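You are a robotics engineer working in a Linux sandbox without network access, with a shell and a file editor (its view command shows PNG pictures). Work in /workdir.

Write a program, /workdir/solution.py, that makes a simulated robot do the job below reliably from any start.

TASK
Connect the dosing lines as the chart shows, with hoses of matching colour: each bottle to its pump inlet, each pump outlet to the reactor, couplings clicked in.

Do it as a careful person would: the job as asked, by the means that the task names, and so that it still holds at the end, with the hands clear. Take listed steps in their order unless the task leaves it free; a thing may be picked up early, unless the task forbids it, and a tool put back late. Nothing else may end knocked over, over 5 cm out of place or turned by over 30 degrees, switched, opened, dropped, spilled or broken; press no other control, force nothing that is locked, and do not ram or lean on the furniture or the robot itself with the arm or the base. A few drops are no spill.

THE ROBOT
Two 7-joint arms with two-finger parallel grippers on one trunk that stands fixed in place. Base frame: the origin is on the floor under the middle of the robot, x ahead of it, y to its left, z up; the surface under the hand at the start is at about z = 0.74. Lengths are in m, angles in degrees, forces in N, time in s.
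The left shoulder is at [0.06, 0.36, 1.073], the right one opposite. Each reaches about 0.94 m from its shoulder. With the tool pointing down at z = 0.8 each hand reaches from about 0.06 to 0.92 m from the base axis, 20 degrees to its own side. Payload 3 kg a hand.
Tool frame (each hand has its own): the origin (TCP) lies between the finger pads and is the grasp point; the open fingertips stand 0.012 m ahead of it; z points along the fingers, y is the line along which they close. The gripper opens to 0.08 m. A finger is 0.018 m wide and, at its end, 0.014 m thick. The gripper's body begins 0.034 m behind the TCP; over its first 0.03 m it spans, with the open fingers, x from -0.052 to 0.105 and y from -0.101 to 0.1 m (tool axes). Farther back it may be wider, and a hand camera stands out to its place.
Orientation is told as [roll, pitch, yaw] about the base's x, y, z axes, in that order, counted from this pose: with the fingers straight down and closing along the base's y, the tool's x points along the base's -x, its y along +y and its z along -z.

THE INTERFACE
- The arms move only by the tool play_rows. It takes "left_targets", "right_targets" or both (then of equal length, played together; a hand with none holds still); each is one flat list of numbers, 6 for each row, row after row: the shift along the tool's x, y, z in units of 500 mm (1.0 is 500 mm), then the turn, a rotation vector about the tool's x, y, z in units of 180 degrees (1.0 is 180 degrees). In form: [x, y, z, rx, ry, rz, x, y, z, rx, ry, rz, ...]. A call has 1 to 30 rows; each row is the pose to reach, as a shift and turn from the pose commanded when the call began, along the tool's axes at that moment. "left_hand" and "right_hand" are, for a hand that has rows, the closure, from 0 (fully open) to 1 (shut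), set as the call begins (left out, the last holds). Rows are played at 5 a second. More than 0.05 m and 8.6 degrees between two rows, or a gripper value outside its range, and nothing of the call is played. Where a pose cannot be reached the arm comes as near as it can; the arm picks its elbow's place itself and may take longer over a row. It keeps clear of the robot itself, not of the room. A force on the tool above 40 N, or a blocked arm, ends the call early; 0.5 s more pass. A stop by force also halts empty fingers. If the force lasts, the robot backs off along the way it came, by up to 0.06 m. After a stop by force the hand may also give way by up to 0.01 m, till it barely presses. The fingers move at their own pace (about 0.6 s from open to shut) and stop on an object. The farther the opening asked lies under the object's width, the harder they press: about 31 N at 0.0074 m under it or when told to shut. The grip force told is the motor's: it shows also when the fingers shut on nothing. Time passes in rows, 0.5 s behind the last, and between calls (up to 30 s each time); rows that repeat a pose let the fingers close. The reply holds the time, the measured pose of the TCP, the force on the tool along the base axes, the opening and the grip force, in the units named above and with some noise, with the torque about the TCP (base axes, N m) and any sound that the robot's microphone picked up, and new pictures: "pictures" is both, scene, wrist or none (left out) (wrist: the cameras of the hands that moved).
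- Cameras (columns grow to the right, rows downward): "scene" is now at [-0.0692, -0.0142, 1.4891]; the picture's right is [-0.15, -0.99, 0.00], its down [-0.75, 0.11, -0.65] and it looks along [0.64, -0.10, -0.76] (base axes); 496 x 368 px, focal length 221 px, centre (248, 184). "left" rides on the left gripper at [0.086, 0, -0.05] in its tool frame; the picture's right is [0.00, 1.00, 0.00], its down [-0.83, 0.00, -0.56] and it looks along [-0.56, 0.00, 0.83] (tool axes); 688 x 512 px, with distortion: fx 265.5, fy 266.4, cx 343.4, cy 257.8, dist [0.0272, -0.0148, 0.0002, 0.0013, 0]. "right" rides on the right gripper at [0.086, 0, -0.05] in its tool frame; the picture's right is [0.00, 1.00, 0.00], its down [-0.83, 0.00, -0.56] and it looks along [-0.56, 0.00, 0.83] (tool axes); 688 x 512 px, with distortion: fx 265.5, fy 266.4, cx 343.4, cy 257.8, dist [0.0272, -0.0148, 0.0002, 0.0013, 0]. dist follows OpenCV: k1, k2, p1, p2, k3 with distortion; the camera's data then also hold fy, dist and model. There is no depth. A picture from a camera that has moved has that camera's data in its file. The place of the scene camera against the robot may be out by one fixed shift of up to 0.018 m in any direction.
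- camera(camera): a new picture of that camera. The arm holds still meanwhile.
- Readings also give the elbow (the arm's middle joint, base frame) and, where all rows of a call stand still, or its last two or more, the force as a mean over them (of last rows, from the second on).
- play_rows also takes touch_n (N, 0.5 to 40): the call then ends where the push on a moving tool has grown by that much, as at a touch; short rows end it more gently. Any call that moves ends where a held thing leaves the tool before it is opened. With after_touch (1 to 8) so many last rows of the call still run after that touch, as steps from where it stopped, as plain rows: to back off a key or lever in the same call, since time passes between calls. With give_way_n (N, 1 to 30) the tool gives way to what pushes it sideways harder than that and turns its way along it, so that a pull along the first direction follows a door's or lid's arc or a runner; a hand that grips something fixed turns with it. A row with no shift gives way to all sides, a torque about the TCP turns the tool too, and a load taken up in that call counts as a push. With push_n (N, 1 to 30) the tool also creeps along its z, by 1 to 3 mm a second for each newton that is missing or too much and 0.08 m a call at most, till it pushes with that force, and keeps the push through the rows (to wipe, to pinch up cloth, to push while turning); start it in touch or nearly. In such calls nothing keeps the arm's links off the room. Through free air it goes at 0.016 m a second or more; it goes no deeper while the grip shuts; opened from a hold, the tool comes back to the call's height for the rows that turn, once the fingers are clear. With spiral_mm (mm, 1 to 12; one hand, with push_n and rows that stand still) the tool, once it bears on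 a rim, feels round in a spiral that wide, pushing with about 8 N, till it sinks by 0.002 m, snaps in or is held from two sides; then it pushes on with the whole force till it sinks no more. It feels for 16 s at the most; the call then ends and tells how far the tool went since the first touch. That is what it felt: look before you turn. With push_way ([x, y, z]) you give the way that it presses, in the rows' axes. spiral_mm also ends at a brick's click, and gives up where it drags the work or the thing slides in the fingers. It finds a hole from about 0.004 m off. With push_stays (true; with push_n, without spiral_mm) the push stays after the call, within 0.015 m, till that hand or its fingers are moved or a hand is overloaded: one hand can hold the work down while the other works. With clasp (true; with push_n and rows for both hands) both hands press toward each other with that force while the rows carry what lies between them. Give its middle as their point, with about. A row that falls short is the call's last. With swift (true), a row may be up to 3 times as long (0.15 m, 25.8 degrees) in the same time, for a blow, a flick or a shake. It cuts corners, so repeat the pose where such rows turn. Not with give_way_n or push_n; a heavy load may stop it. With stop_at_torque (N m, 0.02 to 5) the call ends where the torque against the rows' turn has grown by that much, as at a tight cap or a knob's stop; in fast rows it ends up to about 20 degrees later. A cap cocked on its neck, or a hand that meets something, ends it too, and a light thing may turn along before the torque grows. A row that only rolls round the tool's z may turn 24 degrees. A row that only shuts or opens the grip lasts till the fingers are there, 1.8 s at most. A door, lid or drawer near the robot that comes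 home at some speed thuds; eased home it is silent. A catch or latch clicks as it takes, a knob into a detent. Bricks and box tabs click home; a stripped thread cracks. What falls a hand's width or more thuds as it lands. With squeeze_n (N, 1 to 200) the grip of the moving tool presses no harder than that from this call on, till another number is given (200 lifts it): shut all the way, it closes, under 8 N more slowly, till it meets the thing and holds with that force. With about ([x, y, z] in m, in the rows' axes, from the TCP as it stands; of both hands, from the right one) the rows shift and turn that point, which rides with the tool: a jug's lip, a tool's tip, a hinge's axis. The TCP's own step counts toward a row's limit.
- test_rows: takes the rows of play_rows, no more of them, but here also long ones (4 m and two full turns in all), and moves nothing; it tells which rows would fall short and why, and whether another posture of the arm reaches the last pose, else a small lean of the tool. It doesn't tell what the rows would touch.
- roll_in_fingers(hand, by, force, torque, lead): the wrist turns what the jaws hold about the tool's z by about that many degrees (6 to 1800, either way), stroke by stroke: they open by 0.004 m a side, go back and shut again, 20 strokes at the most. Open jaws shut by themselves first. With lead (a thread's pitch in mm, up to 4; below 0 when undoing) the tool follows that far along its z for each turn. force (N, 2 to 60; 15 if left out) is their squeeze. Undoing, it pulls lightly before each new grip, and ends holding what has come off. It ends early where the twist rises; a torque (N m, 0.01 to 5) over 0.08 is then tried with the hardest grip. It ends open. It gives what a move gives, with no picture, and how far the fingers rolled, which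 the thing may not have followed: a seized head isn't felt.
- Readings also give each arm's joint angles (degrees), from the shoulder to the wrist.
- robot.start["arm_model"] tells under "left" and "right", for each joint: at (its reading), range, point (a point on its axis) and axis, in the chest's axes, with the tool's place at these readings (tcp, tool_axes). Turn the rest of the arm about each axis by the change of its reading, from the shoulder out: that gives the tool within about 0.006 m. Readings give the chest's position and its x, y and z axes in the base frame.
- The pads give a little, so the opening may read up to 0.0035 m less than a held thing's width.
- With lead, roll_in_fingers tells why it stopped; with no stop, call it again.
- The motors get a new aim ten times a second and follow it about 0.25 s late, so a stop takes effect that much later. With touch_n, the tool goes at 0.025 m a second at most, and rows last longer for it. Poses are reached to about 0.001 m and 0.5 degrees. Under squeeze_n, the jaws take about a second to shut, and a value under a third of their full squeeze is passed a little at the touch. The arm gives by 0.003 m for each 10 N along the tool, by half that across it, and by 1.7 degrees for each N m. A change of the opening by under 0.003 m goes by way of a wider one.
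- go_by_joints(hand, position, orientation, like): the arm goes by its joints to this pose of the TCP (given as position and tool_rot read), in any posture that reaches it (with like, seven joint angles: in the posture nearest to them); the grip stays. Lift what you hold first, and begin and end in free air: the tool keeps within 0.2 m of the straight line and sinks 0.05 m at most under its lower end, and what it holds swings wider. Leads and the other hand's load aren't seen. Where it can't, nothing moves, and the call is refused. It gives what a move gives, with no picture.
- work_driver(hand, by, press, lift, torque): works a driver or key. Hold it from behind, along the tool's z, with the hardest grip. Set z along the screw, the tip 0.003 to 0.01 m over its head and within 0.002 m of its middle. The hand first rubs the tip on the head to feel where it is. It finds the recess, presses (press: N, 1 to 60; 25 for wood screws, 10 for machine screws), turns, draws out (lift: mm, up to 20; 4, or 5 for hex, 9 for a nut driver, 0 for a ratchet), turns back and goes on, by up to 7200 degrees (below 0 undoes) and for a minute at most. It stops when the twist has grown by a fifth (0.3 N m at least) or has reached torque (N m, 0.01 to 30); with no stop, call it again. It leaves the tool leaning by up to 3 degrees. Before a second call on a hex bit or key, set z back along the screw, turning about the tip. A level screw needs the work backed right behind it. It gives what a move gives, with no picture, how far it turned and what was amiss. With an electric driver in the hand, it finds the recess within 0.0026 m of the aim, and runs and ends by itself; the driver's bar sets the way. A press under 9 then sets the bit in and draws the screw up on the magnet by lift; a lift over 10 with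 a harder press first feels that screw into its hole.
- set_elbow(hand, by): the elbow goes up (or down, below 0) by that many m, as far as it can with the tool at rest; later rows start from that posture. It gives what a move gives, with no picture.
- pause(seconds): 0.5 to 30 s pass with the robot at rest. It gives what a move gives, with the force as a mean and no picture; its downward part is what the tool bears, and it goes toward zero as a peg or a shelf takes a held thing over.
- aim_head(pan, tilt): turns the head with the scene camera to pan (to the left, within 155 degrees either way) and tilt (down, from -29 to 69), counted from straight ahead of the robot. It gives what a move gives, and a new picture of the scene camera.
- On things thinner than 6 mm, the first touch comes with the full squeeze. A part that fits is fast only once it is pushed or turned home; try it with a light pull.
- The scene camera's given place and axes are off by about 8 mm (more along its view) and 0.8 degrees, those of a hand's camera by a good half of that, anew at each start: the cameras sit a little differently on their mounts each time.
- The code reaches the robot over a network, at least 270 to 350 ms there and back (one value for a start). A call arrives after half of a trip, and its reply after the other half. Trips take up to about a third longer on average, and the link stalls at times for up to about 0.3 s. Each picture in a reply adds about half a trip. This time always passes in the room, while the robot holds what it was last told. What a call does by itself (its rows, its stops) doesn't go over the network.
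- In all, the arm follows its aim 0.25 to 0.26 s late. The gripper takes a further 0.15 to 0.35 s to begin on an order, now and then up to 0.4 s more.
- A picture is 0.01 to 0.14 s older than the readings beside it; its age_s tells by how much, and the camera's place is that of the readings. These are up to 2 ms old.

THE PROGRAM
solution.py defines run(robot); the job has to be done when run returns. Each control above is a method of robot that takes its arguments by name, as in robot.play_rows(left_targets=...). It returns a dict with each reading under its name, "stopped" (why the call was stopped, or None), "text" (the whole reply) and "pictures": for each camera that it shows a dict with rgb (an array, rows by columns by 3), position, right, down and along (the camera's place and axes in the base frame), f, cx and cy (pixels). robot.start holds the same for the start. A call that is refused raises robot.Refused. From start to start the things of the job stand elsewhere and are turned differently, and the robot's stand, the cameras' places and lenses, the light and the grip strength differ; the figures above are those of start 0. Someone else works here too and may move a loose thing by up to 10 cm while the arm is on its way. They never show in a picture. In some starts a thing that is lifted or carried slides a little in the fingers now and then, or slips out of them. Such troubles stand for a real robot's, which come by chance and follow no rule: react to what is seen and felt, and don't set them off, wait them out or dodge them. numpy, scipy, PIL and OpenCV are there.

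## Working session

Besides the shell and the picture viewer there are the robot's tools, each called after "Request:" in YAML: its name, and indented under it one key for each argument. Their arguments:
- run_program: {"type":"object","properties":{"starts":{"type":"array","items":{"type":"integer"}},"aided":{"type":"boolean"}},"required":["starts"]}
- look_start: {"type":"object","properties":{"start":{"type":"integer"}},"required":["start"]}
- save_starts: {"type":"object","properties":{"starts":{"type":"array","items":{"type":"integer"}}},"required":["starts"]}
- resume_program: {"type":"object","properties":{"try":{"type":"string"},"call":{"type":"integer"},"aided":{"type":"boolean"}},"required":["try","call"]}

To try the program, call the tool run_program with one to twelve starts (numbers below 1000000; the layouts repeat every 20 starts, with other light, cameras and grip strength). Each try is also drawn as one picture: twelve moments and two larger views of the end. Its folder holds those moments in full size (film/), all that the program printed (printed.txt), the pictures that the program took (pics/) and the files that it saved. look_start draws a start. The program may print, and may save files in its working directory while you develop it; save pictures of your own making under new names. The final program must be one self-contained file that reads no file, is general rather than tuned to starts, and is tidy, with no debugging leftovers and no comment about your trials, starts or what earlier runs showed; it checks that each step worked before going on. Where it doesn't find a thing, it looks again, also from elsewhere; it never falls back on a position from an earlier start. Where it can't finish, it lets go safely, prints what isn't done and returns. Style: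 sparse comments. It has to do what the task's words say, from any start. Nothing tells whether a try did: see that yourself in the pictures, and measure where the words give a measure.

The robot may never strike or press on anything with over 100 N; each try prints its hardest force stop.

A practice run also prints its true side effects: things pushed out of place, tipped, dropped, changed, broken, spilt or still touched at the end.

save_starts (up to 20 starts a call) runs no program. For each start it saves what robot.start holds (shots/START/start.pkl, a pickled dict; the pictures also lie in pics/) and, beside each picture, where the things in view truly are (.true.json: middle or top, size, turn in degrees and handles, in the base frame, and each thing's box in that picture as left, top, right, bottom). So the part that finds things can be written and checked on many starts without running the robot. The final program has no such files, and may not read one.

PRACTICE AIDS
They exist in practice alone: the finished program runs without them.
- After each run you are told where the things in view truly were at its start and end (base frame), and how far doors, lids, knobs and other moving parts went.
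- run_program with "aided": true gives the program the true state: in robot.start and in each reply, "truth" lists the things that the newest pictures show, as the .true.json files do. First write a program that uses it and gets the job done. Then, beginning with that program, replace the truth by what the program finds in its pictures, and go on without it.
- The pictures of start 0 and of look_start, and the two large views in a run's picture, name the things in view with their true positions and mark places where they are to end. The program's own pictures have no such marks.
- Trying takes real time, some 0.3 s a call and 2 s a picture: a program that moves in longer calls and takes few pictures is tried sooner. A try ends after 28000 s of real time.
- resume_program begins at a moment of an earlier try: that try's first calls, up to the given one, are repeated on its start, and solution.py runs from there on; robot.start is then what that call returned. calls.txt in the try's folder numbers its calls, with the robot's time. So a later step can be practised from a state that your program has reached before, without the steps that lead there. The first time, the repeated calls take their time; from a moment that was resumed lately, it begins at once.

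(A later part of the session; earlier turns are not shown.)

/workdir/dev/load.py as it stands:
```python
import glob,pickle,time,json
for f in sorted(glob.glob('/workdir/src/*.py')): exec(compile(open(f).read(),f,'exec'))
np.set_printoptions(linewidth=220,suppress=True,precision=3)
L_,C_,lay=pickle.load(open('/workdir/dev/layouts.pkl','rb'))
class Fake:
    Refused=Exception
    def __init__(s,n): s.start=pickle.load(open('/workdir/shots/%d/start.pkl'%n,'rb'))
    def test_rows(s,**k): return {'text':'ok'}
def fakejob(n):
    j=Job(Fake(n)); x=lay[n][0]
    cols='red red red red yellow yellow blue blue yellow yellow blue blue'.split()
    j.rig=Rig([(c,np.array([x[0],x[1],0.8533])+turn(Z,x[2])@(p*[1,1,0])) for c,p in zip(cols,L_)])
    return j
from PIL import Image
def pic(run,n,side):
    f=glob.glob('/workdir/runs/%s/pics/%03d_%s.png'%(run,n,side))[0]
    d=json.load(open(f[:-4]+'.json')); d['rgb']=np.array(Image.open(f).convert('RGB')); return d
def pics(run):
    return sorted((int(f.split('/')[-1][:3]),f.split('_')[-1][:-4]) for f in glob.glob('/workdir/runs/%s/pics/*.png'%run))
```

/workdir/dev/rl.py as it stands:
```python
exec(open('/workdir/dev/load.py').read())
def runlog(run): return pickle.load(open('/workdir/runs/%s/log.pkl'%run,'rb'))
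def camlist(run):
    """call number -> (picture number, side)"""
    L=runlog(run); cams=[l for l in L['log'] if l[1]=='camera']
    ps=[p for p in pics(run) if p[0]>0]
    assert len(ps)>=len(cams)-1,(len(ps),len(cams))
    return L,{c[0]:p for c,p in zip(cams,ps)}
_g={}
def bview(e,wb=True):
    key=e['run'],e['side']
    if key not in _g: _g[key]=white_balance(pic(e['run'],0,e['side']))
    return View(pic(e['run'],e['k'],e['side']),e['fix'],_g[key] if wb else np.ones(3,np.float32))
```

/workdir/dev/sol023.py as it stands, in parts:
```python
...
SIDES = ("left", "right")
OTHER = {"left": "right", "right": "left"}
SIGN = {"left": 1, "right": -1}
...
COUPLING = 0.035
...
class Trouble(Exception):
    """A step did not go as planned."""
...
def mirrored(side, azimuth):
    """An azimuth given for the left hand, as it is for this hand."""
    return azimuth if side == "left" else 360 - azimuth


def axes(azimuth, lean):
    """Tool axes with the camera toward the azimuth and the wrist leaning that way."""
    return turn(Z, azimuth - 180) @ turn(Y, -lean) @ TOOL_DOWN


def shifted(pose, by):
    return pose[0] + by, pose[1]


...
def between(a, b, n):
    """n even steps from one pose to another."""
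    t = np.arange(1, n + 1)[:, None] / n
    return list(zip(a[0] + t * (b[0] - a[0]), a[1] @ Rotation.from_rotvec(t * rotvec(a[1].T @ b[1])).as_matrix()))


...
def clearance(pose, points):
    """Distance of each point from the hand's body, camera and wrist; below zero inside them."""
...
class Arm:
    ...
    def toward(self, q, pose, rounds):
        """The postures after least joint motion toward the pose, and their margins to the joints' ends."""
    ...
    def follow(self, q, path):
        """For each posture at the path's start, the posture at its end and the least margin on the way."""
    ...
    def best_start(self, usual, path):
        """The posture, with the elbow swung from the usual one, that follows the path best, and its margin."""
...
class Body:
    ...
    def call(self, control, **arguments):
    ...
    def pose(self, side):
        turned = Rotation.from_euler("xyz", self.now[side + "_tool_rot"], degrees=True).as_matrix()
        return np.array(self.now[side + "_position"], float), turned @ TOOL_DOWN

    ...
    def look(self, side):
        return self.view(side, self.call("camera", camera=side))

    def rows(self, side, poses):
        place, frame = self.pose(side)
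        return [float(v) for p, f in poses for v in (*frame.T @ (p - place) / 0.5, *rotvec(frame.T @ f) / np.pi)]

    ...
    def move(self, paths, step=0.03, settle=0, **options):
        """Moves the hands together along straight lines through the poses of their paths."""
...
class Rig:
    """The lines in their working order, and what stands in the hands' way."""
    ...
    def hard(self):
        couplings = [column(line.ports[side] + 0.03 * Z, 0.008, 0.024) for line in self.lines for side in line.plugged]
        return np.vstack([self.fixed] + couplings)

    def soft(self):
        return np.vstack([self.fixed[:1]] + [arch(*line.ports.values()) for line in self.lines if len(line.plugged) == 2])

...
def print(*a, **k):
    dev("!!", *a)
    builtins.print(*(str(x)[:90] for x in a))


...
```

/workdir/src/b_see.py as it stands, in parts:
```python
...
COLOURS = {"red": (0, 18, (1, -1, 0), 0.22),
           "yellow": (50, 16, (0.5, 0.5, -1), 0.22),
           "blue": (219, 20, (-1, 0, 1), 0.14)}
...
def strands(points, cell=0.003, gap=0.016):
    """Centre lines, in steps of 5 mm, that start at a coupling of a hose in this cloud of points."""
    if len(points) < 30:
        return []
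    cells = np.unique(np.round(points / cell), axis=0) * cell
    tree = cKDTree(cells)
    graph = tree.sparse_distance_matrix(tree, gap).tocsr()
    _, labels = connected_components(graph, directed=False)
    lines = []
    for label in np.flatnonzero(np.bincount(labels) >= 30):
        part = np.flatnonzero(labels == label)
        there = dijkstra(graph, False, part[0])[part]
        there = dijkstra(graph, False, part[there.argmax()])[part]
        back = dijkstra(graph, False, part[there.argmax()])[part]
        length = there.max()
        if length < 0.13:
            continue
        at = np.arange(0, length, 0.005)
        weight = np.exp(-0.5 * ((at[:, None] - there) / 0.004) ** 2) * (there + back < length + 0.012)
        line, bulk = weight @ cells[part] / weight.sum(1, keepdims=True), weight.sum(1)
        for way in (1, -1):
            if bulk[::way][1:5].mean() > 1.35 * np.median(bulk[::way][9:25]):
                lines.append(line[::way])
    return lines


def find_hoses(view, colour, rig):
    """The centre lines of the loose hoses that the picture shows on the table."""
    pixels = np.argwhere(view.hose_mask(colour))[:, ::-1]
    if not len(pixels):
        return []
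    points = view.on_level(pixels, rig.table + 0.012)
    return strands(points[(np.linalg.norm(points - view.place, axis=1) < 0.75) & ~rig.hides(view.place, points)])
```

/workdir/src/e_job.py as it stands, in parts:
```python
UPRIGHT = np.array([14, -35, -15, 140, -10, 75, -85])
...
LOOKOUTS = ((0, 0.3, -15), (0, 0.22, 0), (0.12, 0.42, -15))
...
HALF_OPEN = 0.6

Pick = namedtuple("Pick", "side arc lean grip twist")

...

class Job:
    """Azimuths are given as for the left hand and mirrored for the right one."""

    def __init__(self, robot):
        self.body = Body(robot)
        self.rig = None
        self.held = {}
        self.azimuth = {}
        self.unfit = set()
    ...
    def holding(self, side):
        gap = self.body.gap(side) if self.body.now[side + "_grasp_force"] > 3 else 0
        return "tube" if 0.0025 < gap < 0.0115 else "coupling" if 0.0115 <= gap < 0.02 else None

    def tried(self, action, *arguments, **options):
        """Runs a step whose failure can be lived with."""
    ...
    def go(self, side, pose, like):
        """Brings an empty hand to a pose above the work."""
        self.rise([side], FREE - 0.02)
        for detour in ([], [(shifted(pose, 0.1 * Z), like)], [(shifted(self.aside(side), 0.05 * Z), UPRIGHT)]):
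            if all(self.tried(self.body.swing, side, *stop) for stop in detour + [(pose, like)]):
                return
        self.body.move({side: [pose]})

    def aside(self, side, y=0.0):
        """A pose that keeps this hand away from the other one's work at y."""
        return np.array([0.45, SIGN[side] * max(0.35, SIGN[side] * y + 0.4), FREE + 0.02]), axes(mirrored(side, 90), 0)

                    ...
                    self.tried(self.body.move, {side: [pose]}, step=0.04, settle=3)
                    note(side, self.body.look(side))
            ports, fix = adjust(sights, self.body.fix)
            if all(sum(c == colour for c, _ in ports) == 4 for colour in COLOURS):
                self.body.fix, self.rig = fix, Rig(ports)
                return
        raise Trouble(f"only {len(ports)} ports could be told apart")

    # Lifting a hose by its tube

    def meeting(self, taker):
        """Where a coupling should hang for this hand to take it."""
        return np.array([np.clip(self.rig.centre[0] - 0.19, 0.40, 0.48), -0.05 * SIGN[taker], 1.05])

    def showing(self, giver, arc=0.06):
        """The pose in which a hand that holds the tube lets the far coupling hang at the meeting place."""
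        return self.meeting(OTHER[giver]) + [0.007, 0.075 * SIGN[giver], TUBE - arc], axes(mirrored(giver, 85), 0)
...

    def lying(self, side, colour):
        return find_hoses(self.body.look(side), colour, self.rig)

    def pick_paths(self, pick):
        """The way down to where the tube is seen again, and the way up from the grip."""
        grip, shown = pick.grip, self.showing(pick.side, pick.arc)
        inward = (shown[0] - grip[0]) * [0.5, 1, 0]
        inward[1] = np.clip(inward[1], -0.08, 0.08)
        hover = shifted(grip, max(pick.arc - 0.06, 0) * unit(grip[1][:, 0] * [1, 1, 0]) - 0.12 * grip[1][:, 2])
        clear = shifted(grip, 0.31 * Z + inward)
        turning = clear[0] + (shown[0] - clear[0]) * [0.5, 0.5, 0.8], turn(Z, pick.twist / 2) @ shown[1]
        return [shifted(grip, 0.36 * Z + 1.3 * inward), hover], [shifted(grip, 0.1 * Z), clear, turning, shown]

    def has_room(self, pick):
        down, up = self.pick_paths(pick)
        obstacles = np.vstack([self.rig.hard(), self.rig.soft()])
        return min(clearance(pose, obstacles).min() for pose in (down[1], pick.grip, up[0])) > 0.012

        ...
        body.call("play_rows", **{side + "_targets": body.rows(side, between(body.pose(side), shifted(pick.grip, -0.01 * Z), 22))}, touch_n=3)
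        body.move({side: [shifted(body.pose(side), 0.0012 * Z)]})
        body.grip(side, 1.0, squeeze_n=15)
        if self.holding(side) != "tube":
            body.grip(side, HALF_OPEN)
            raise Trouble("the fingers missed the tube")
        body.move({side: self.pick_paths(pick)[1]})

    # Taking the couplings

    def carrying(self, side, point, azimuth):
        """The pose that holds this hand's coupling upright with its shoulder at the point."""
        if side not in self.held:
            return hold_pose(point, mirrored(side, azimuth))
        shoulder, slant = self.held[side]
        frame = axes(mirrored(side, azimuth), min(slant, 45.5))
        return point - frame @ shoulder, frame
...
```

View /workdir/dev/a.png

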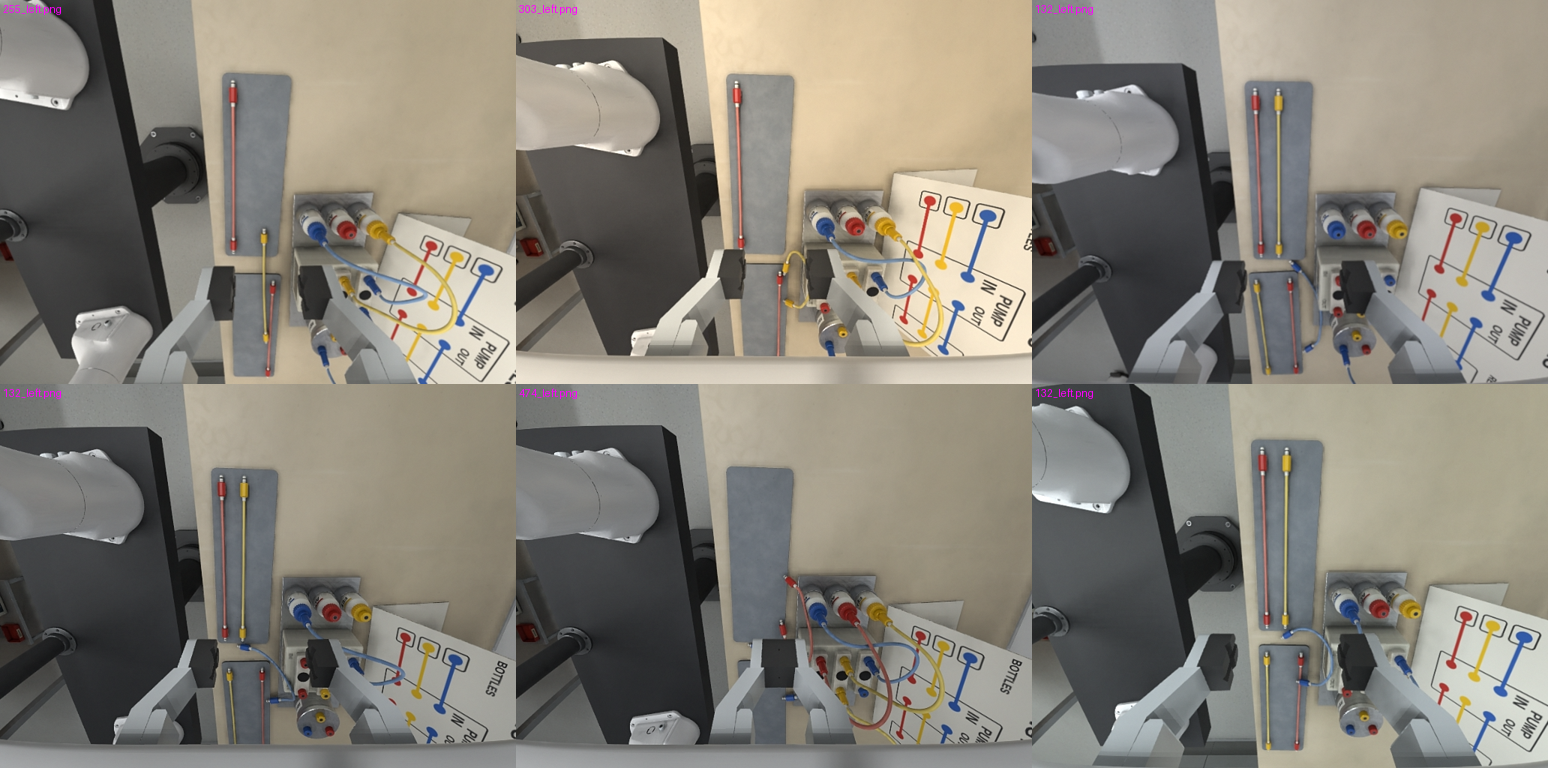

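```bash
cd /workdir && python3 - <<'E'
p='src/e_job.py'; s=open(p).read()
a=s.index('Pick = namedtuple'); b=s.index('class Job')
s=s[:a]+'''# arc: from the tube's end to the grip, below 0 on the coupling; skew: the hand's turn against the hose;
# twist: its turn between the grip and the hand-over.
Pick = namedtuple("Pick", "side arc lean skew grip twist")


def picks_on(hose, side, arc, lean, skew):
    """A grip on a lying hose, once for each way in which the hand can turn to it."""
    k = round((COUPLING + arc) / 0.005)
    if k + 4 >= len(hose):
        return []
    way = hose[max(k - 4, 0)] - hose[k + 4]
    azimuth = np.degrees(np.arctan2(way[1], way[0])) + skew
    grip = hose[k - 1:k + 2].mean(0) + 0.007 * Z, axes(azimuth, lean)
    twist = (azimuth - mirrored(side, 85)) % 360
    return [Pick(side, arc, lean, skew, grip, t) for t in (twist, twist - 360) if abs(t) < 260]


'''+s[b:]
a=s.index('    def lying('); b=s.index('    def pick_paths')
s=s[:a]+s[b:]
a=s.index('    def has_room'); b=s.index('    # Taking the couplings')
s=s[:a]+'''    def room(self, pick):
        down, up = self.pick_paths(pick)
        obstacles = np.vstack([self.rig.hard(), self.rig.soft()])
        return min(clearance(pose, obstacles).min() for pose in (down[1], pick.grip, up[0]))

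    def choose_pick(self, line, views):
        """The easiest grip on a hose of this colour that the arm can make, and the posture to begin it in."""
        hoses = [hose for view in views for hose in find_hoses(view, line.colour, self.rig)]
        others = cKDTree(np.vstack([self.rig.centre] + [hose for view in views for colour in COLOURS if colour != line.colour
                                                        for hose in find_hoses(view, colour, self.rig)]))

        def cost(pick):
            place = pick.grip[0]
            reach = np.linalg.norm(place[:2] - self.body.arms[pick.side].points[0, :2])
            failed = [(np.linalg.norm(f.grip[0] - place), f.side == pick.side) for f in self.failed]
            return (abs(pick.twist) / 40 + abs(pick.arc - 0.06) * 40 + abs(pick.lean) / 12 + abs(pick.skew) / 6
                    + max(reach - 0.45, 0) * 8 + 0.3 * (pick.side != line.inner) + 8 * (others.query(place)[0] < 0.032)
                    + sum(4 * (apart < 0.06 and same) + 4 * (apart < 0.015) for apart, same in failed))

        ways = list(product(SIDES, (0.06, 0.045, 0.08, 0.1, 0.03, -0.02), (0, 15, -15), (0, 45, -45)))
        ranked = [(cost(pick) + 4 * (len(hose) < 60), pick) for hose in hoses for way in ways for pick in picks_on(hose, *way)]
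        for _, pick in sorted(ranked, key=lambda r: r[0]):
            if self.room(pick) > 0.012:
                arm, (down, up) = self.body.arms[pick.side], self.pick_paths(pick)
                usual = arm.follow(arm.toward(UPRIGHT[None], up[-1], 15)[0], up[:0:-1] + down[:1])[0][0]
                posture, margin = arm.best_start(usual, down + [pick.grip] + up)
                if margin > 4:
                    return pick, posture
        return None

    def pick(self, line):
        for lookout in LOOKOUTS:
            for side in SIDES:
                self.tried(self.home, side, lookout)
            choice = self.choose_pick(line, [self.body.look(side) for side in SIDES])
            if choice:
                self.failed.append(choice[0])
                self.lift(line, *choice)
                return
        raise Trouble("no hose found that can be gripped")

    def lift(self, line, planned, posture):
        body, side = self.body, planned.side
        down, _ = self.pick_paths(planned)
        away = self.aside(OTHER[side], planned.grip[0][1])
        if SIGN[side] * (body.pose(OTHER[side])[0][1] - away[0][1]) > 0.05:
            self.go(OTHER[side], away, UPRIGHT)
        self.go(side, down[0], posture)
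        body.move({side: down[1:]}, settle=2, **{side + "_hand": 0.35 if planned.skew else 0.65})

        again = [pick for hose in find_hoses(body.look(side), line.colour, self.rig) for pick in picks_on(hose, *planned[:4])
                 if np.linalg.norm(pick.grip[0] - planned.grip[0]) < 0.05 and abs(pick.twist - planned.twist) < 20]
        pick = next((pick for pick in again if self.room(pick) > 0.006), None)
        if not pick:
            raise Trouble("the hose does not lie where it was seen")
        body.move({side: [shifted(pick.grip, 0.03 * Z), shifted(pick.grip, 0.014 * Z)]}, step=0.015, settle=1)
        body.call("play_rows", **{side + "_targets": body.rows(side, between(body.pose(side), shifted(pick.grip, -0.01 * Z), 30))}, touch_n=3)
        body.move({side: [shifted(body.pose(side), 0.0012 * Z)]})
        body.grip(side, 1.0, squeeze_n=15)
        if self.holding(side) != ("tube" if pick.arc > 0 else "coupling"):
            body.grip(side, HALF_OPEN)
            raise Trouble("the fingers missed the hose")
        body.move({side: self.pick_paths(pick)[1]})

'''+s[b:]
s=s.replace('"tube" if 0.0025 < gap < 0.0115 else "coupling" if 0.0115 <= gap < 0.02 else None','"tube" if 0.0025 < gap < 0.008 else "coupling" if 0.0125 < gap < 0.018 else None')
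s=s.replace("    # Lifting a hose by its tube","    # Lifting a hose")
open(p,'w').write(s)
p='src/b_see.py'; s=open(p).read()
s=s.replace("if length < 0.13:","if length < 0.065:")
open(p,'w').write(s)
E
cat > dev/t47.py <<'E'
exec(open('/workdir/dev/rl.py').read())
from multiprocessing import Pool
cv2.setNumThreads(1)
cases=[('022_start0',216,3),('022_start2',261,3),('022_start3',106,1),('022_start5',105,1),('022_start5',423,5),('022_start17',106,1),('022_start17',572,5),('022_start7',321,3),('022_start3',503,5)]
def one(c):
    run,n,i=c
    L,cam=camlist(run); j=fakejob(int(run.split('start')[1])%20); j.rig=Rig(L['ports'])
    st=[l for l in L['log'] if l[0]==n][0]
    for l,p in zip(j.rig.lines,st[4]['plugged']): l.plugged=p
    line=j.rig.lines[i]; out=[]
    for m in (n,n+4,n+8):
        if m not in cam or m+1 not in cam: continue
        views=[bview(dict(run=run,k=cam[k][0],side=cam[k][1],fix=L['fix'][cam[k][1]])) for k in (m,m+1)]
        t=time.time(); r=j.choose_pick(line,views)
        out.append('   %s %s %.0fs'%([(h[0][:2].round(2).tolist(),len(h)) for v in views for h in find_hoses(v,line.colour,j.rig)],r and (r[0][:4],r[0].grip[0],round(r[0].twist),round(j.room(r[0]),3),r[1].round()),time.time()-t))
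        if r: break
    return '%s %s %s\n'%(run,n,line)+'\n'.join(out)
with Pool(2) as p: print('\n'.join(p.map(one,cases)))
E
python3 dev/t47.py
```

```text
022_start0 216 yellow line on the right of the pump
   [([0.48, -0.03], 69), ([0.49, -0.4], 78), ([0.47, -0.02], 78)] (('left', 0.045, 0, 45), array([ 0.475, -0.096,  0.757]), 49, np.float64(0.013), array([ 27.,  -3.,  14., 115.,   1.,  68.,  -6.])) 1s
022_start2 261 yellow line on the right of the pump
   [([0.41, -0.05], 21), ([0.41, -0.04], 31), ([0.42, -0.16], 20)] (('right', -0.02, 15, -45), array([ 0.422, -0.145,  0.757]), -84, np.float64(0.016), array([ 26., -31.,  10., 146.,  -1.,  51.,  24.])) 2s
022_start3 106 blue line on the left of the pump
   [([0.39, 0.02], 23), ([0.43, -0.31], 24)] (('right', 0.03, 0, 0), array([ 0.469, -0.263,  0.757]), -16, np.float64(0.015), array([ 21., -24.,   7., 137.,   3.,  67., -53.])) 0s
022_start5 105 blue line on the right of the pump
   [([0.33, -0.01], 31)] (('left', -0.02, 0, 0), array([ 0.346, -0.015,  0.757]), 80, np.float64(0.043), array([ 14., -26.,  22., 136.,  10.,  68.,  16.])) 0s
022_start5 423 red line on the right of the pump
   [] None 0s
   [([0.4, 0.05], 25), ([0.4, 0.06], 15)] None 1s
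   [([0.41, 0.18], 15)] None 0s
022_start17 106 blue line on the right of the pump
   [([0.44, -0.04], 26), ([0.49, -0.19], 23)] (('right', -0.02, 0, 0), array([ 0.448, -0.035,  0.757]), -59, np.float64(0.016), array([ 19., -19.,  10., 132.,   3.,  67., -10.])) 1s
022_start17 572 red line on the right of the pump
   [([0.47, -0.32], 76), ([0.46, 0.02], 76), ([0.47, -0.31], 45)] (('right', -0.02, 0, 0), array([ 0.478, -0.309,  0.757]), -45, np.float64(0.042), array([ 16., -22.,   4., 135.,   2.,  67., -30.])) 0s
022_start7 321 yellow line on the right of the pump
   [([0.3, -0.58], 69)] (('right', -0.02, 0, 0), array([ 0.296, -0.573,  0.757]), 7, np.float64(0.15), array([ 38., -61., -43., 147., -37.,  87., -85.])) 1s
022_start3 503 red line on the left of the pump
   [([0.41, -0.41], 77), ([0.38, -0.04], 77)] (('right', 0.06, 0, 0), array([ 0.395, -0.318,  0.757]), -2, np.float64(0.081), array([ 22., -33.,   1., 144.,   1.,  69., -70.])) 0s
```

```bash
cd /workdir && ls -la . src dev && cat dev/build.sh && wc -l src/*.py
```

```text
.:
total 96
drwxr-xr-x  8 agent agent  4096 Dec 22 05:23 .
drwxr-xr-x 22 root  root   4096 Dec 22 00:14 ..
drwxr-xr-x  3 agent agent  4096 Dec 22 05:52 dev
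drwxr-xr-x  2 agent agent  4096 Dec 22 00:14 pics
drwxr-xr-x 72 agent agent  4096 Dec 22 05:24 runs
drwxr-xr-x 22 agent agent  4096 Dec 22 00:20 shots
-rw-r--r--  1 agent agent 56487 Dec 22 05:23 solution.py
drwxr-xr-x  2 agent agent  4096 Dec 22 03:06 src
drwxr-xr-x  3 agent agent  4096 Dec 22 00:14 start0

dev:
total 20720
drwxr-xr-x 3 agent agent    4096 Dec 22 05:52 .
drwxr-xr-x 8 agent agent    4096 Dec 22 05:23 ..
-rw-r--r-- 1 agent agent 1421563 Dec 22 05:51 a.png
-rw-r--r-- 1 agent agent 1362408 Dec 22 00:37 b.png
-rw-r--r-- 1 agent agent    1593 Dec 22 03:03 bench.py
-rw-r--r-- 1 agent agent 3594136 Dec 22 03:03 bench019.pkl
-rw-r--r-- 1 agent agent 3327577 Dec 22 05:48 bench021.pkl
-rw-r--r-- 1 agent agent 5446900 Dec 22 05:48 bench022.pkl
-rw-r--r-- 1 agent agent    2611 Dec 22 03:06 bench2.py
-rwxr-xr-x 1 agent agent     131 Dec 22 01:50 build.sh
-rw-r--r-- 1 agent agent  884184 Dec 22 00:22 c.png
-rw-r--r-- 1 agent agent     964 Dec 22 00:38 cal0.pkl
-rw-r--r-- 1 agent agent    3814 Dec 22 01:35 cfit.py
-rw-r--r-- 1 agent agent     579 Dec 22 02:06 conv16.py
-rw-r--r-- 1 agent agent    1185 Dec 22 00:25 e1.py
-rw-r--r-- 1 agent agent    1364 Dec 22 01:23 e10.py
-rw-r--r-- 1 agent agent    1713 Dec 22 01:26 e11.py
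-rw-r--r-- 1 agent agent     766 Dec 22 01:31 e12.py
-rw-r--r-- 1 agent agent    1588 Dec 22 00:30 e2.py
-rw-r--r-- 1 agent agent    1222 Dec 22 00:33 e3.py
-rw-r--r-- 1 agent agent     922 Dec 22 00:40 e4.py
-rw-r--r-- 1 agent agent     980 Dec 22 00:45 e5.py
-rw-r--r-- 1 agent agent    1266 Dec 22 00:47 e6.py
-rw-r--r-- 1 agent agent    2016 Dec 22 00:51 e7.py
-rw-r--r-- 1 agent agent    1957 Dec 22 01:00 e8.py
-rw-r--r-- 1 agent agent    5611 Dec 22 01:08 e9.py
-rw-r--r-- 1 agent agent    1913 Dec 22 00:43 kin.py
-rw-r--r-- 1 agent agent      46 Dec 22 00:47 last.sh
-rw-r--r-- 1 agent agent   27555 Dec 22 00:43 layouts.pkl
-rw-r--r-- 1 agent agent    4768 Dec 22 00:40 lib.py
-rw-r--r-- 1 agent agent     997 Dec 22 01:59 load.py
-rw-r--r-- 1 agent agent    1187 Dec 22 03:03 mkbench.py
-rw-r--r-- 1 agent agent     648 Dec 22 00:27 mont.py
-rw-r--r-- 1 agent agent     613 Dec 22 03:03 rl.py
-rw-r--r-- 1 agent agent 2340656 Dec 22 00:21 scenes0.png
-rw-r--r-- 1 agent agent 2344452 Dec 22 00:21 scenes1.png
-rw-r--r-- 1 agent agent     392 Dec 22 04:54 show.py
-rw-r--r-- 1 agent agent   54943 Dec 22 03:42 sol021.py
-rw-r--r-- 1 agent agent   55651 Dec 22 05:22 sol023.py
-rw-r--r-- 1 agent agent     924 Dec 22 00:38 t1.py
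-rw-r--r-- 1 agent agent    1113 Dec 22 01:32 t10.py
-rw-r--r-- 1 agent agent    1508 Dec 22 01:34 t11.py
-rw-r--r-- 1 agent agent     882 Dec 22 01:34 t12.py
-rw-r--r-- 1 agent agent    1020 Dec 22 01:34 t13.py
-rw-r--r-- 1 agent agent    1212 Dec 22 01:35 t14.py
-rw-r--r-- 1 agent agent    1549 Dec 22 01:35 t15.py
-rw-r--r-- 1 agent agent    1071 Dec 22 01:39 t16.py
-rw-r--r-- 1 agent agent    1171 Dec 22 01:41 t17.py
-rw-r--r-- 1 agent agent    1256 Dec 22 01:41 t18.py
-rw-r--r-- 1 agent agent     659 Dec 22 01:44 t19.py
-rw-r--r-- 1 agent agent    1696 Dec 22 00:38 t2.py
-rw-r--r-- 1 agent agent     814 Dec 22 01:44 t20.py
-rw-r--r-- 1 agent agent     935 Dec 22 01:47 t21.py
-rw-r--r-- 1 agent agent    1360 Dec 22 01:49 t22.py
-rw-r--r-- 1 agent agent    1377 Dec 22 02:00 t23.py
-rw-r--r-- 1 agent agent    1319 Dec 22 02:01 t24.py
-rw-r--r-- 1 agent agent    1169 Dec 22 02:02 t25.py
-rw-r--r-- 1 agent agent    1835 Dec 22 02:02 t26.py
-rw-r--r-- 1 agent agent    1917 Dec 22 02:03 t27.py
-rw-r--r-- 1 agent agent    2083 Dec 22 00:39 t3.py
-rw-r--r-- 1 agent agent     365 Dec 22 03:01 t30.py
-rw-r--r-- 1 agent agent     812 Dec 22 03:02 t31.py
-rw-r--r-- 1 agent agent     964 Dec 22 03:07 t32.py
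-rw-r--r-- 1 agent agent    1188 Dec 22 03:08 t33.py
-rw-r--r-- 1 agent agent     860 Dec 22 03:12 t34.py
-rw-r--r-- 1 agent agent    1221 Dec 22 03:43 t35.py
-rw-r--r-- 1 agent agent     900 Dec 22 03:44 t36.py
-rw-r--r-- 1 agent agent    1243 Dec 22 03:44 t37.py
-rw-r--r-- 1 agent agent    1444 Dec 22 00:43 t4.py
-rw-r--r-- 1 agent agent     670 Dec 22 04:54 t40.py
-rw-r--r-- 1 agent agent     165 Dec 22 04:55 t41.py
-rw-r--r-- 1 agent agent    1174 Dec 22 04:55 t42.py
-rw-r--r-- 1 agent agent    1321 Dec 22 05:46 t43.py
-rw-r--r-- 1 agent agent    1706 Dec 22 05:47 t44.py
-rw-r--r-- 1 agent agent     685 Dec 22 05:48 t45.py
-rw-r--r-- 1 agent agent    1216 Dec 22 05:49 t46.py
-rw-r--r-- 1 agent agent    1134 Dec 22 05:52 t47.py
-rw-r--r-- 1 agent agent    1753 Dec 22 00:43 t5.py
-rw-r--r-- 1 agent agent    1260 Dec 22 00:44 t6.py
-rw-r--r-- 1 agent agent     662 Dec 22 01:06 t7.py
-rw-r--r-- 1 agent agent    1110 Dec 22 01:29 t8.py
-rw-r--r-- 1 agent agent    1921 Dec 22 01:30 t9.py
-rw-r--r-- 1 agent agent    5226 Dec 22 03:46 tail.py
-rw-r--r-- 1 agent agent    1912 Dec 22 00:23 tri0.py
-rw-r--r-- 1 agent agent    3051 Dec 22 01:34 vis.py
drwxr-xr-x 2 agent agent    4096 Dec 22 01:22 x
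-rw-r--r-- 1 agent agent     762 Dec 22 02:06 x1.py
-rw-r--r-- 1 agent agent    1244 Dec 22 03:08 x2.py
-rw-r--r-- 1 agent agent    2386 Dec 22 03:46 x3.py
-rw-r--r-- 1 agent agent     836 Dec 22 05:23 x4.py

src:
total 64
drwxr-xr-x 2 agent agent  4096 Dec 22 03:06 .
drwxr-xr-x 8 agent agent  4096 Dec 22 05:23 ..
-rw-r--r-- 1 agent agent  3838 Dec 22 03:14 a_geo.py
-rw-r--r-- 1 agent agent 12253 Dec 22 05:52 b_see.py
-rw-r--r-- 1 agent agent  7402 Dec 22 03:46 c_arm.py
-rw-r--r-- 1 agent agent  3145 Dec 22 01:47 d_rig.py
-rw-r--r-- 1 agent agent 24774 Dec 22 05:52 e_job.py
#!/bin/sh
cd /workdir; cat src/*.py "$@" > solution.py; python3 -m py_compile solution.py && wc -l solution.py; rm -rf __pycache__
  113 src/a_geo.py
  246 src/b_see.py
  143 src/c_arm.py
   62 src/d_rig.py
  506 src/e_job.py
 1070 total
```

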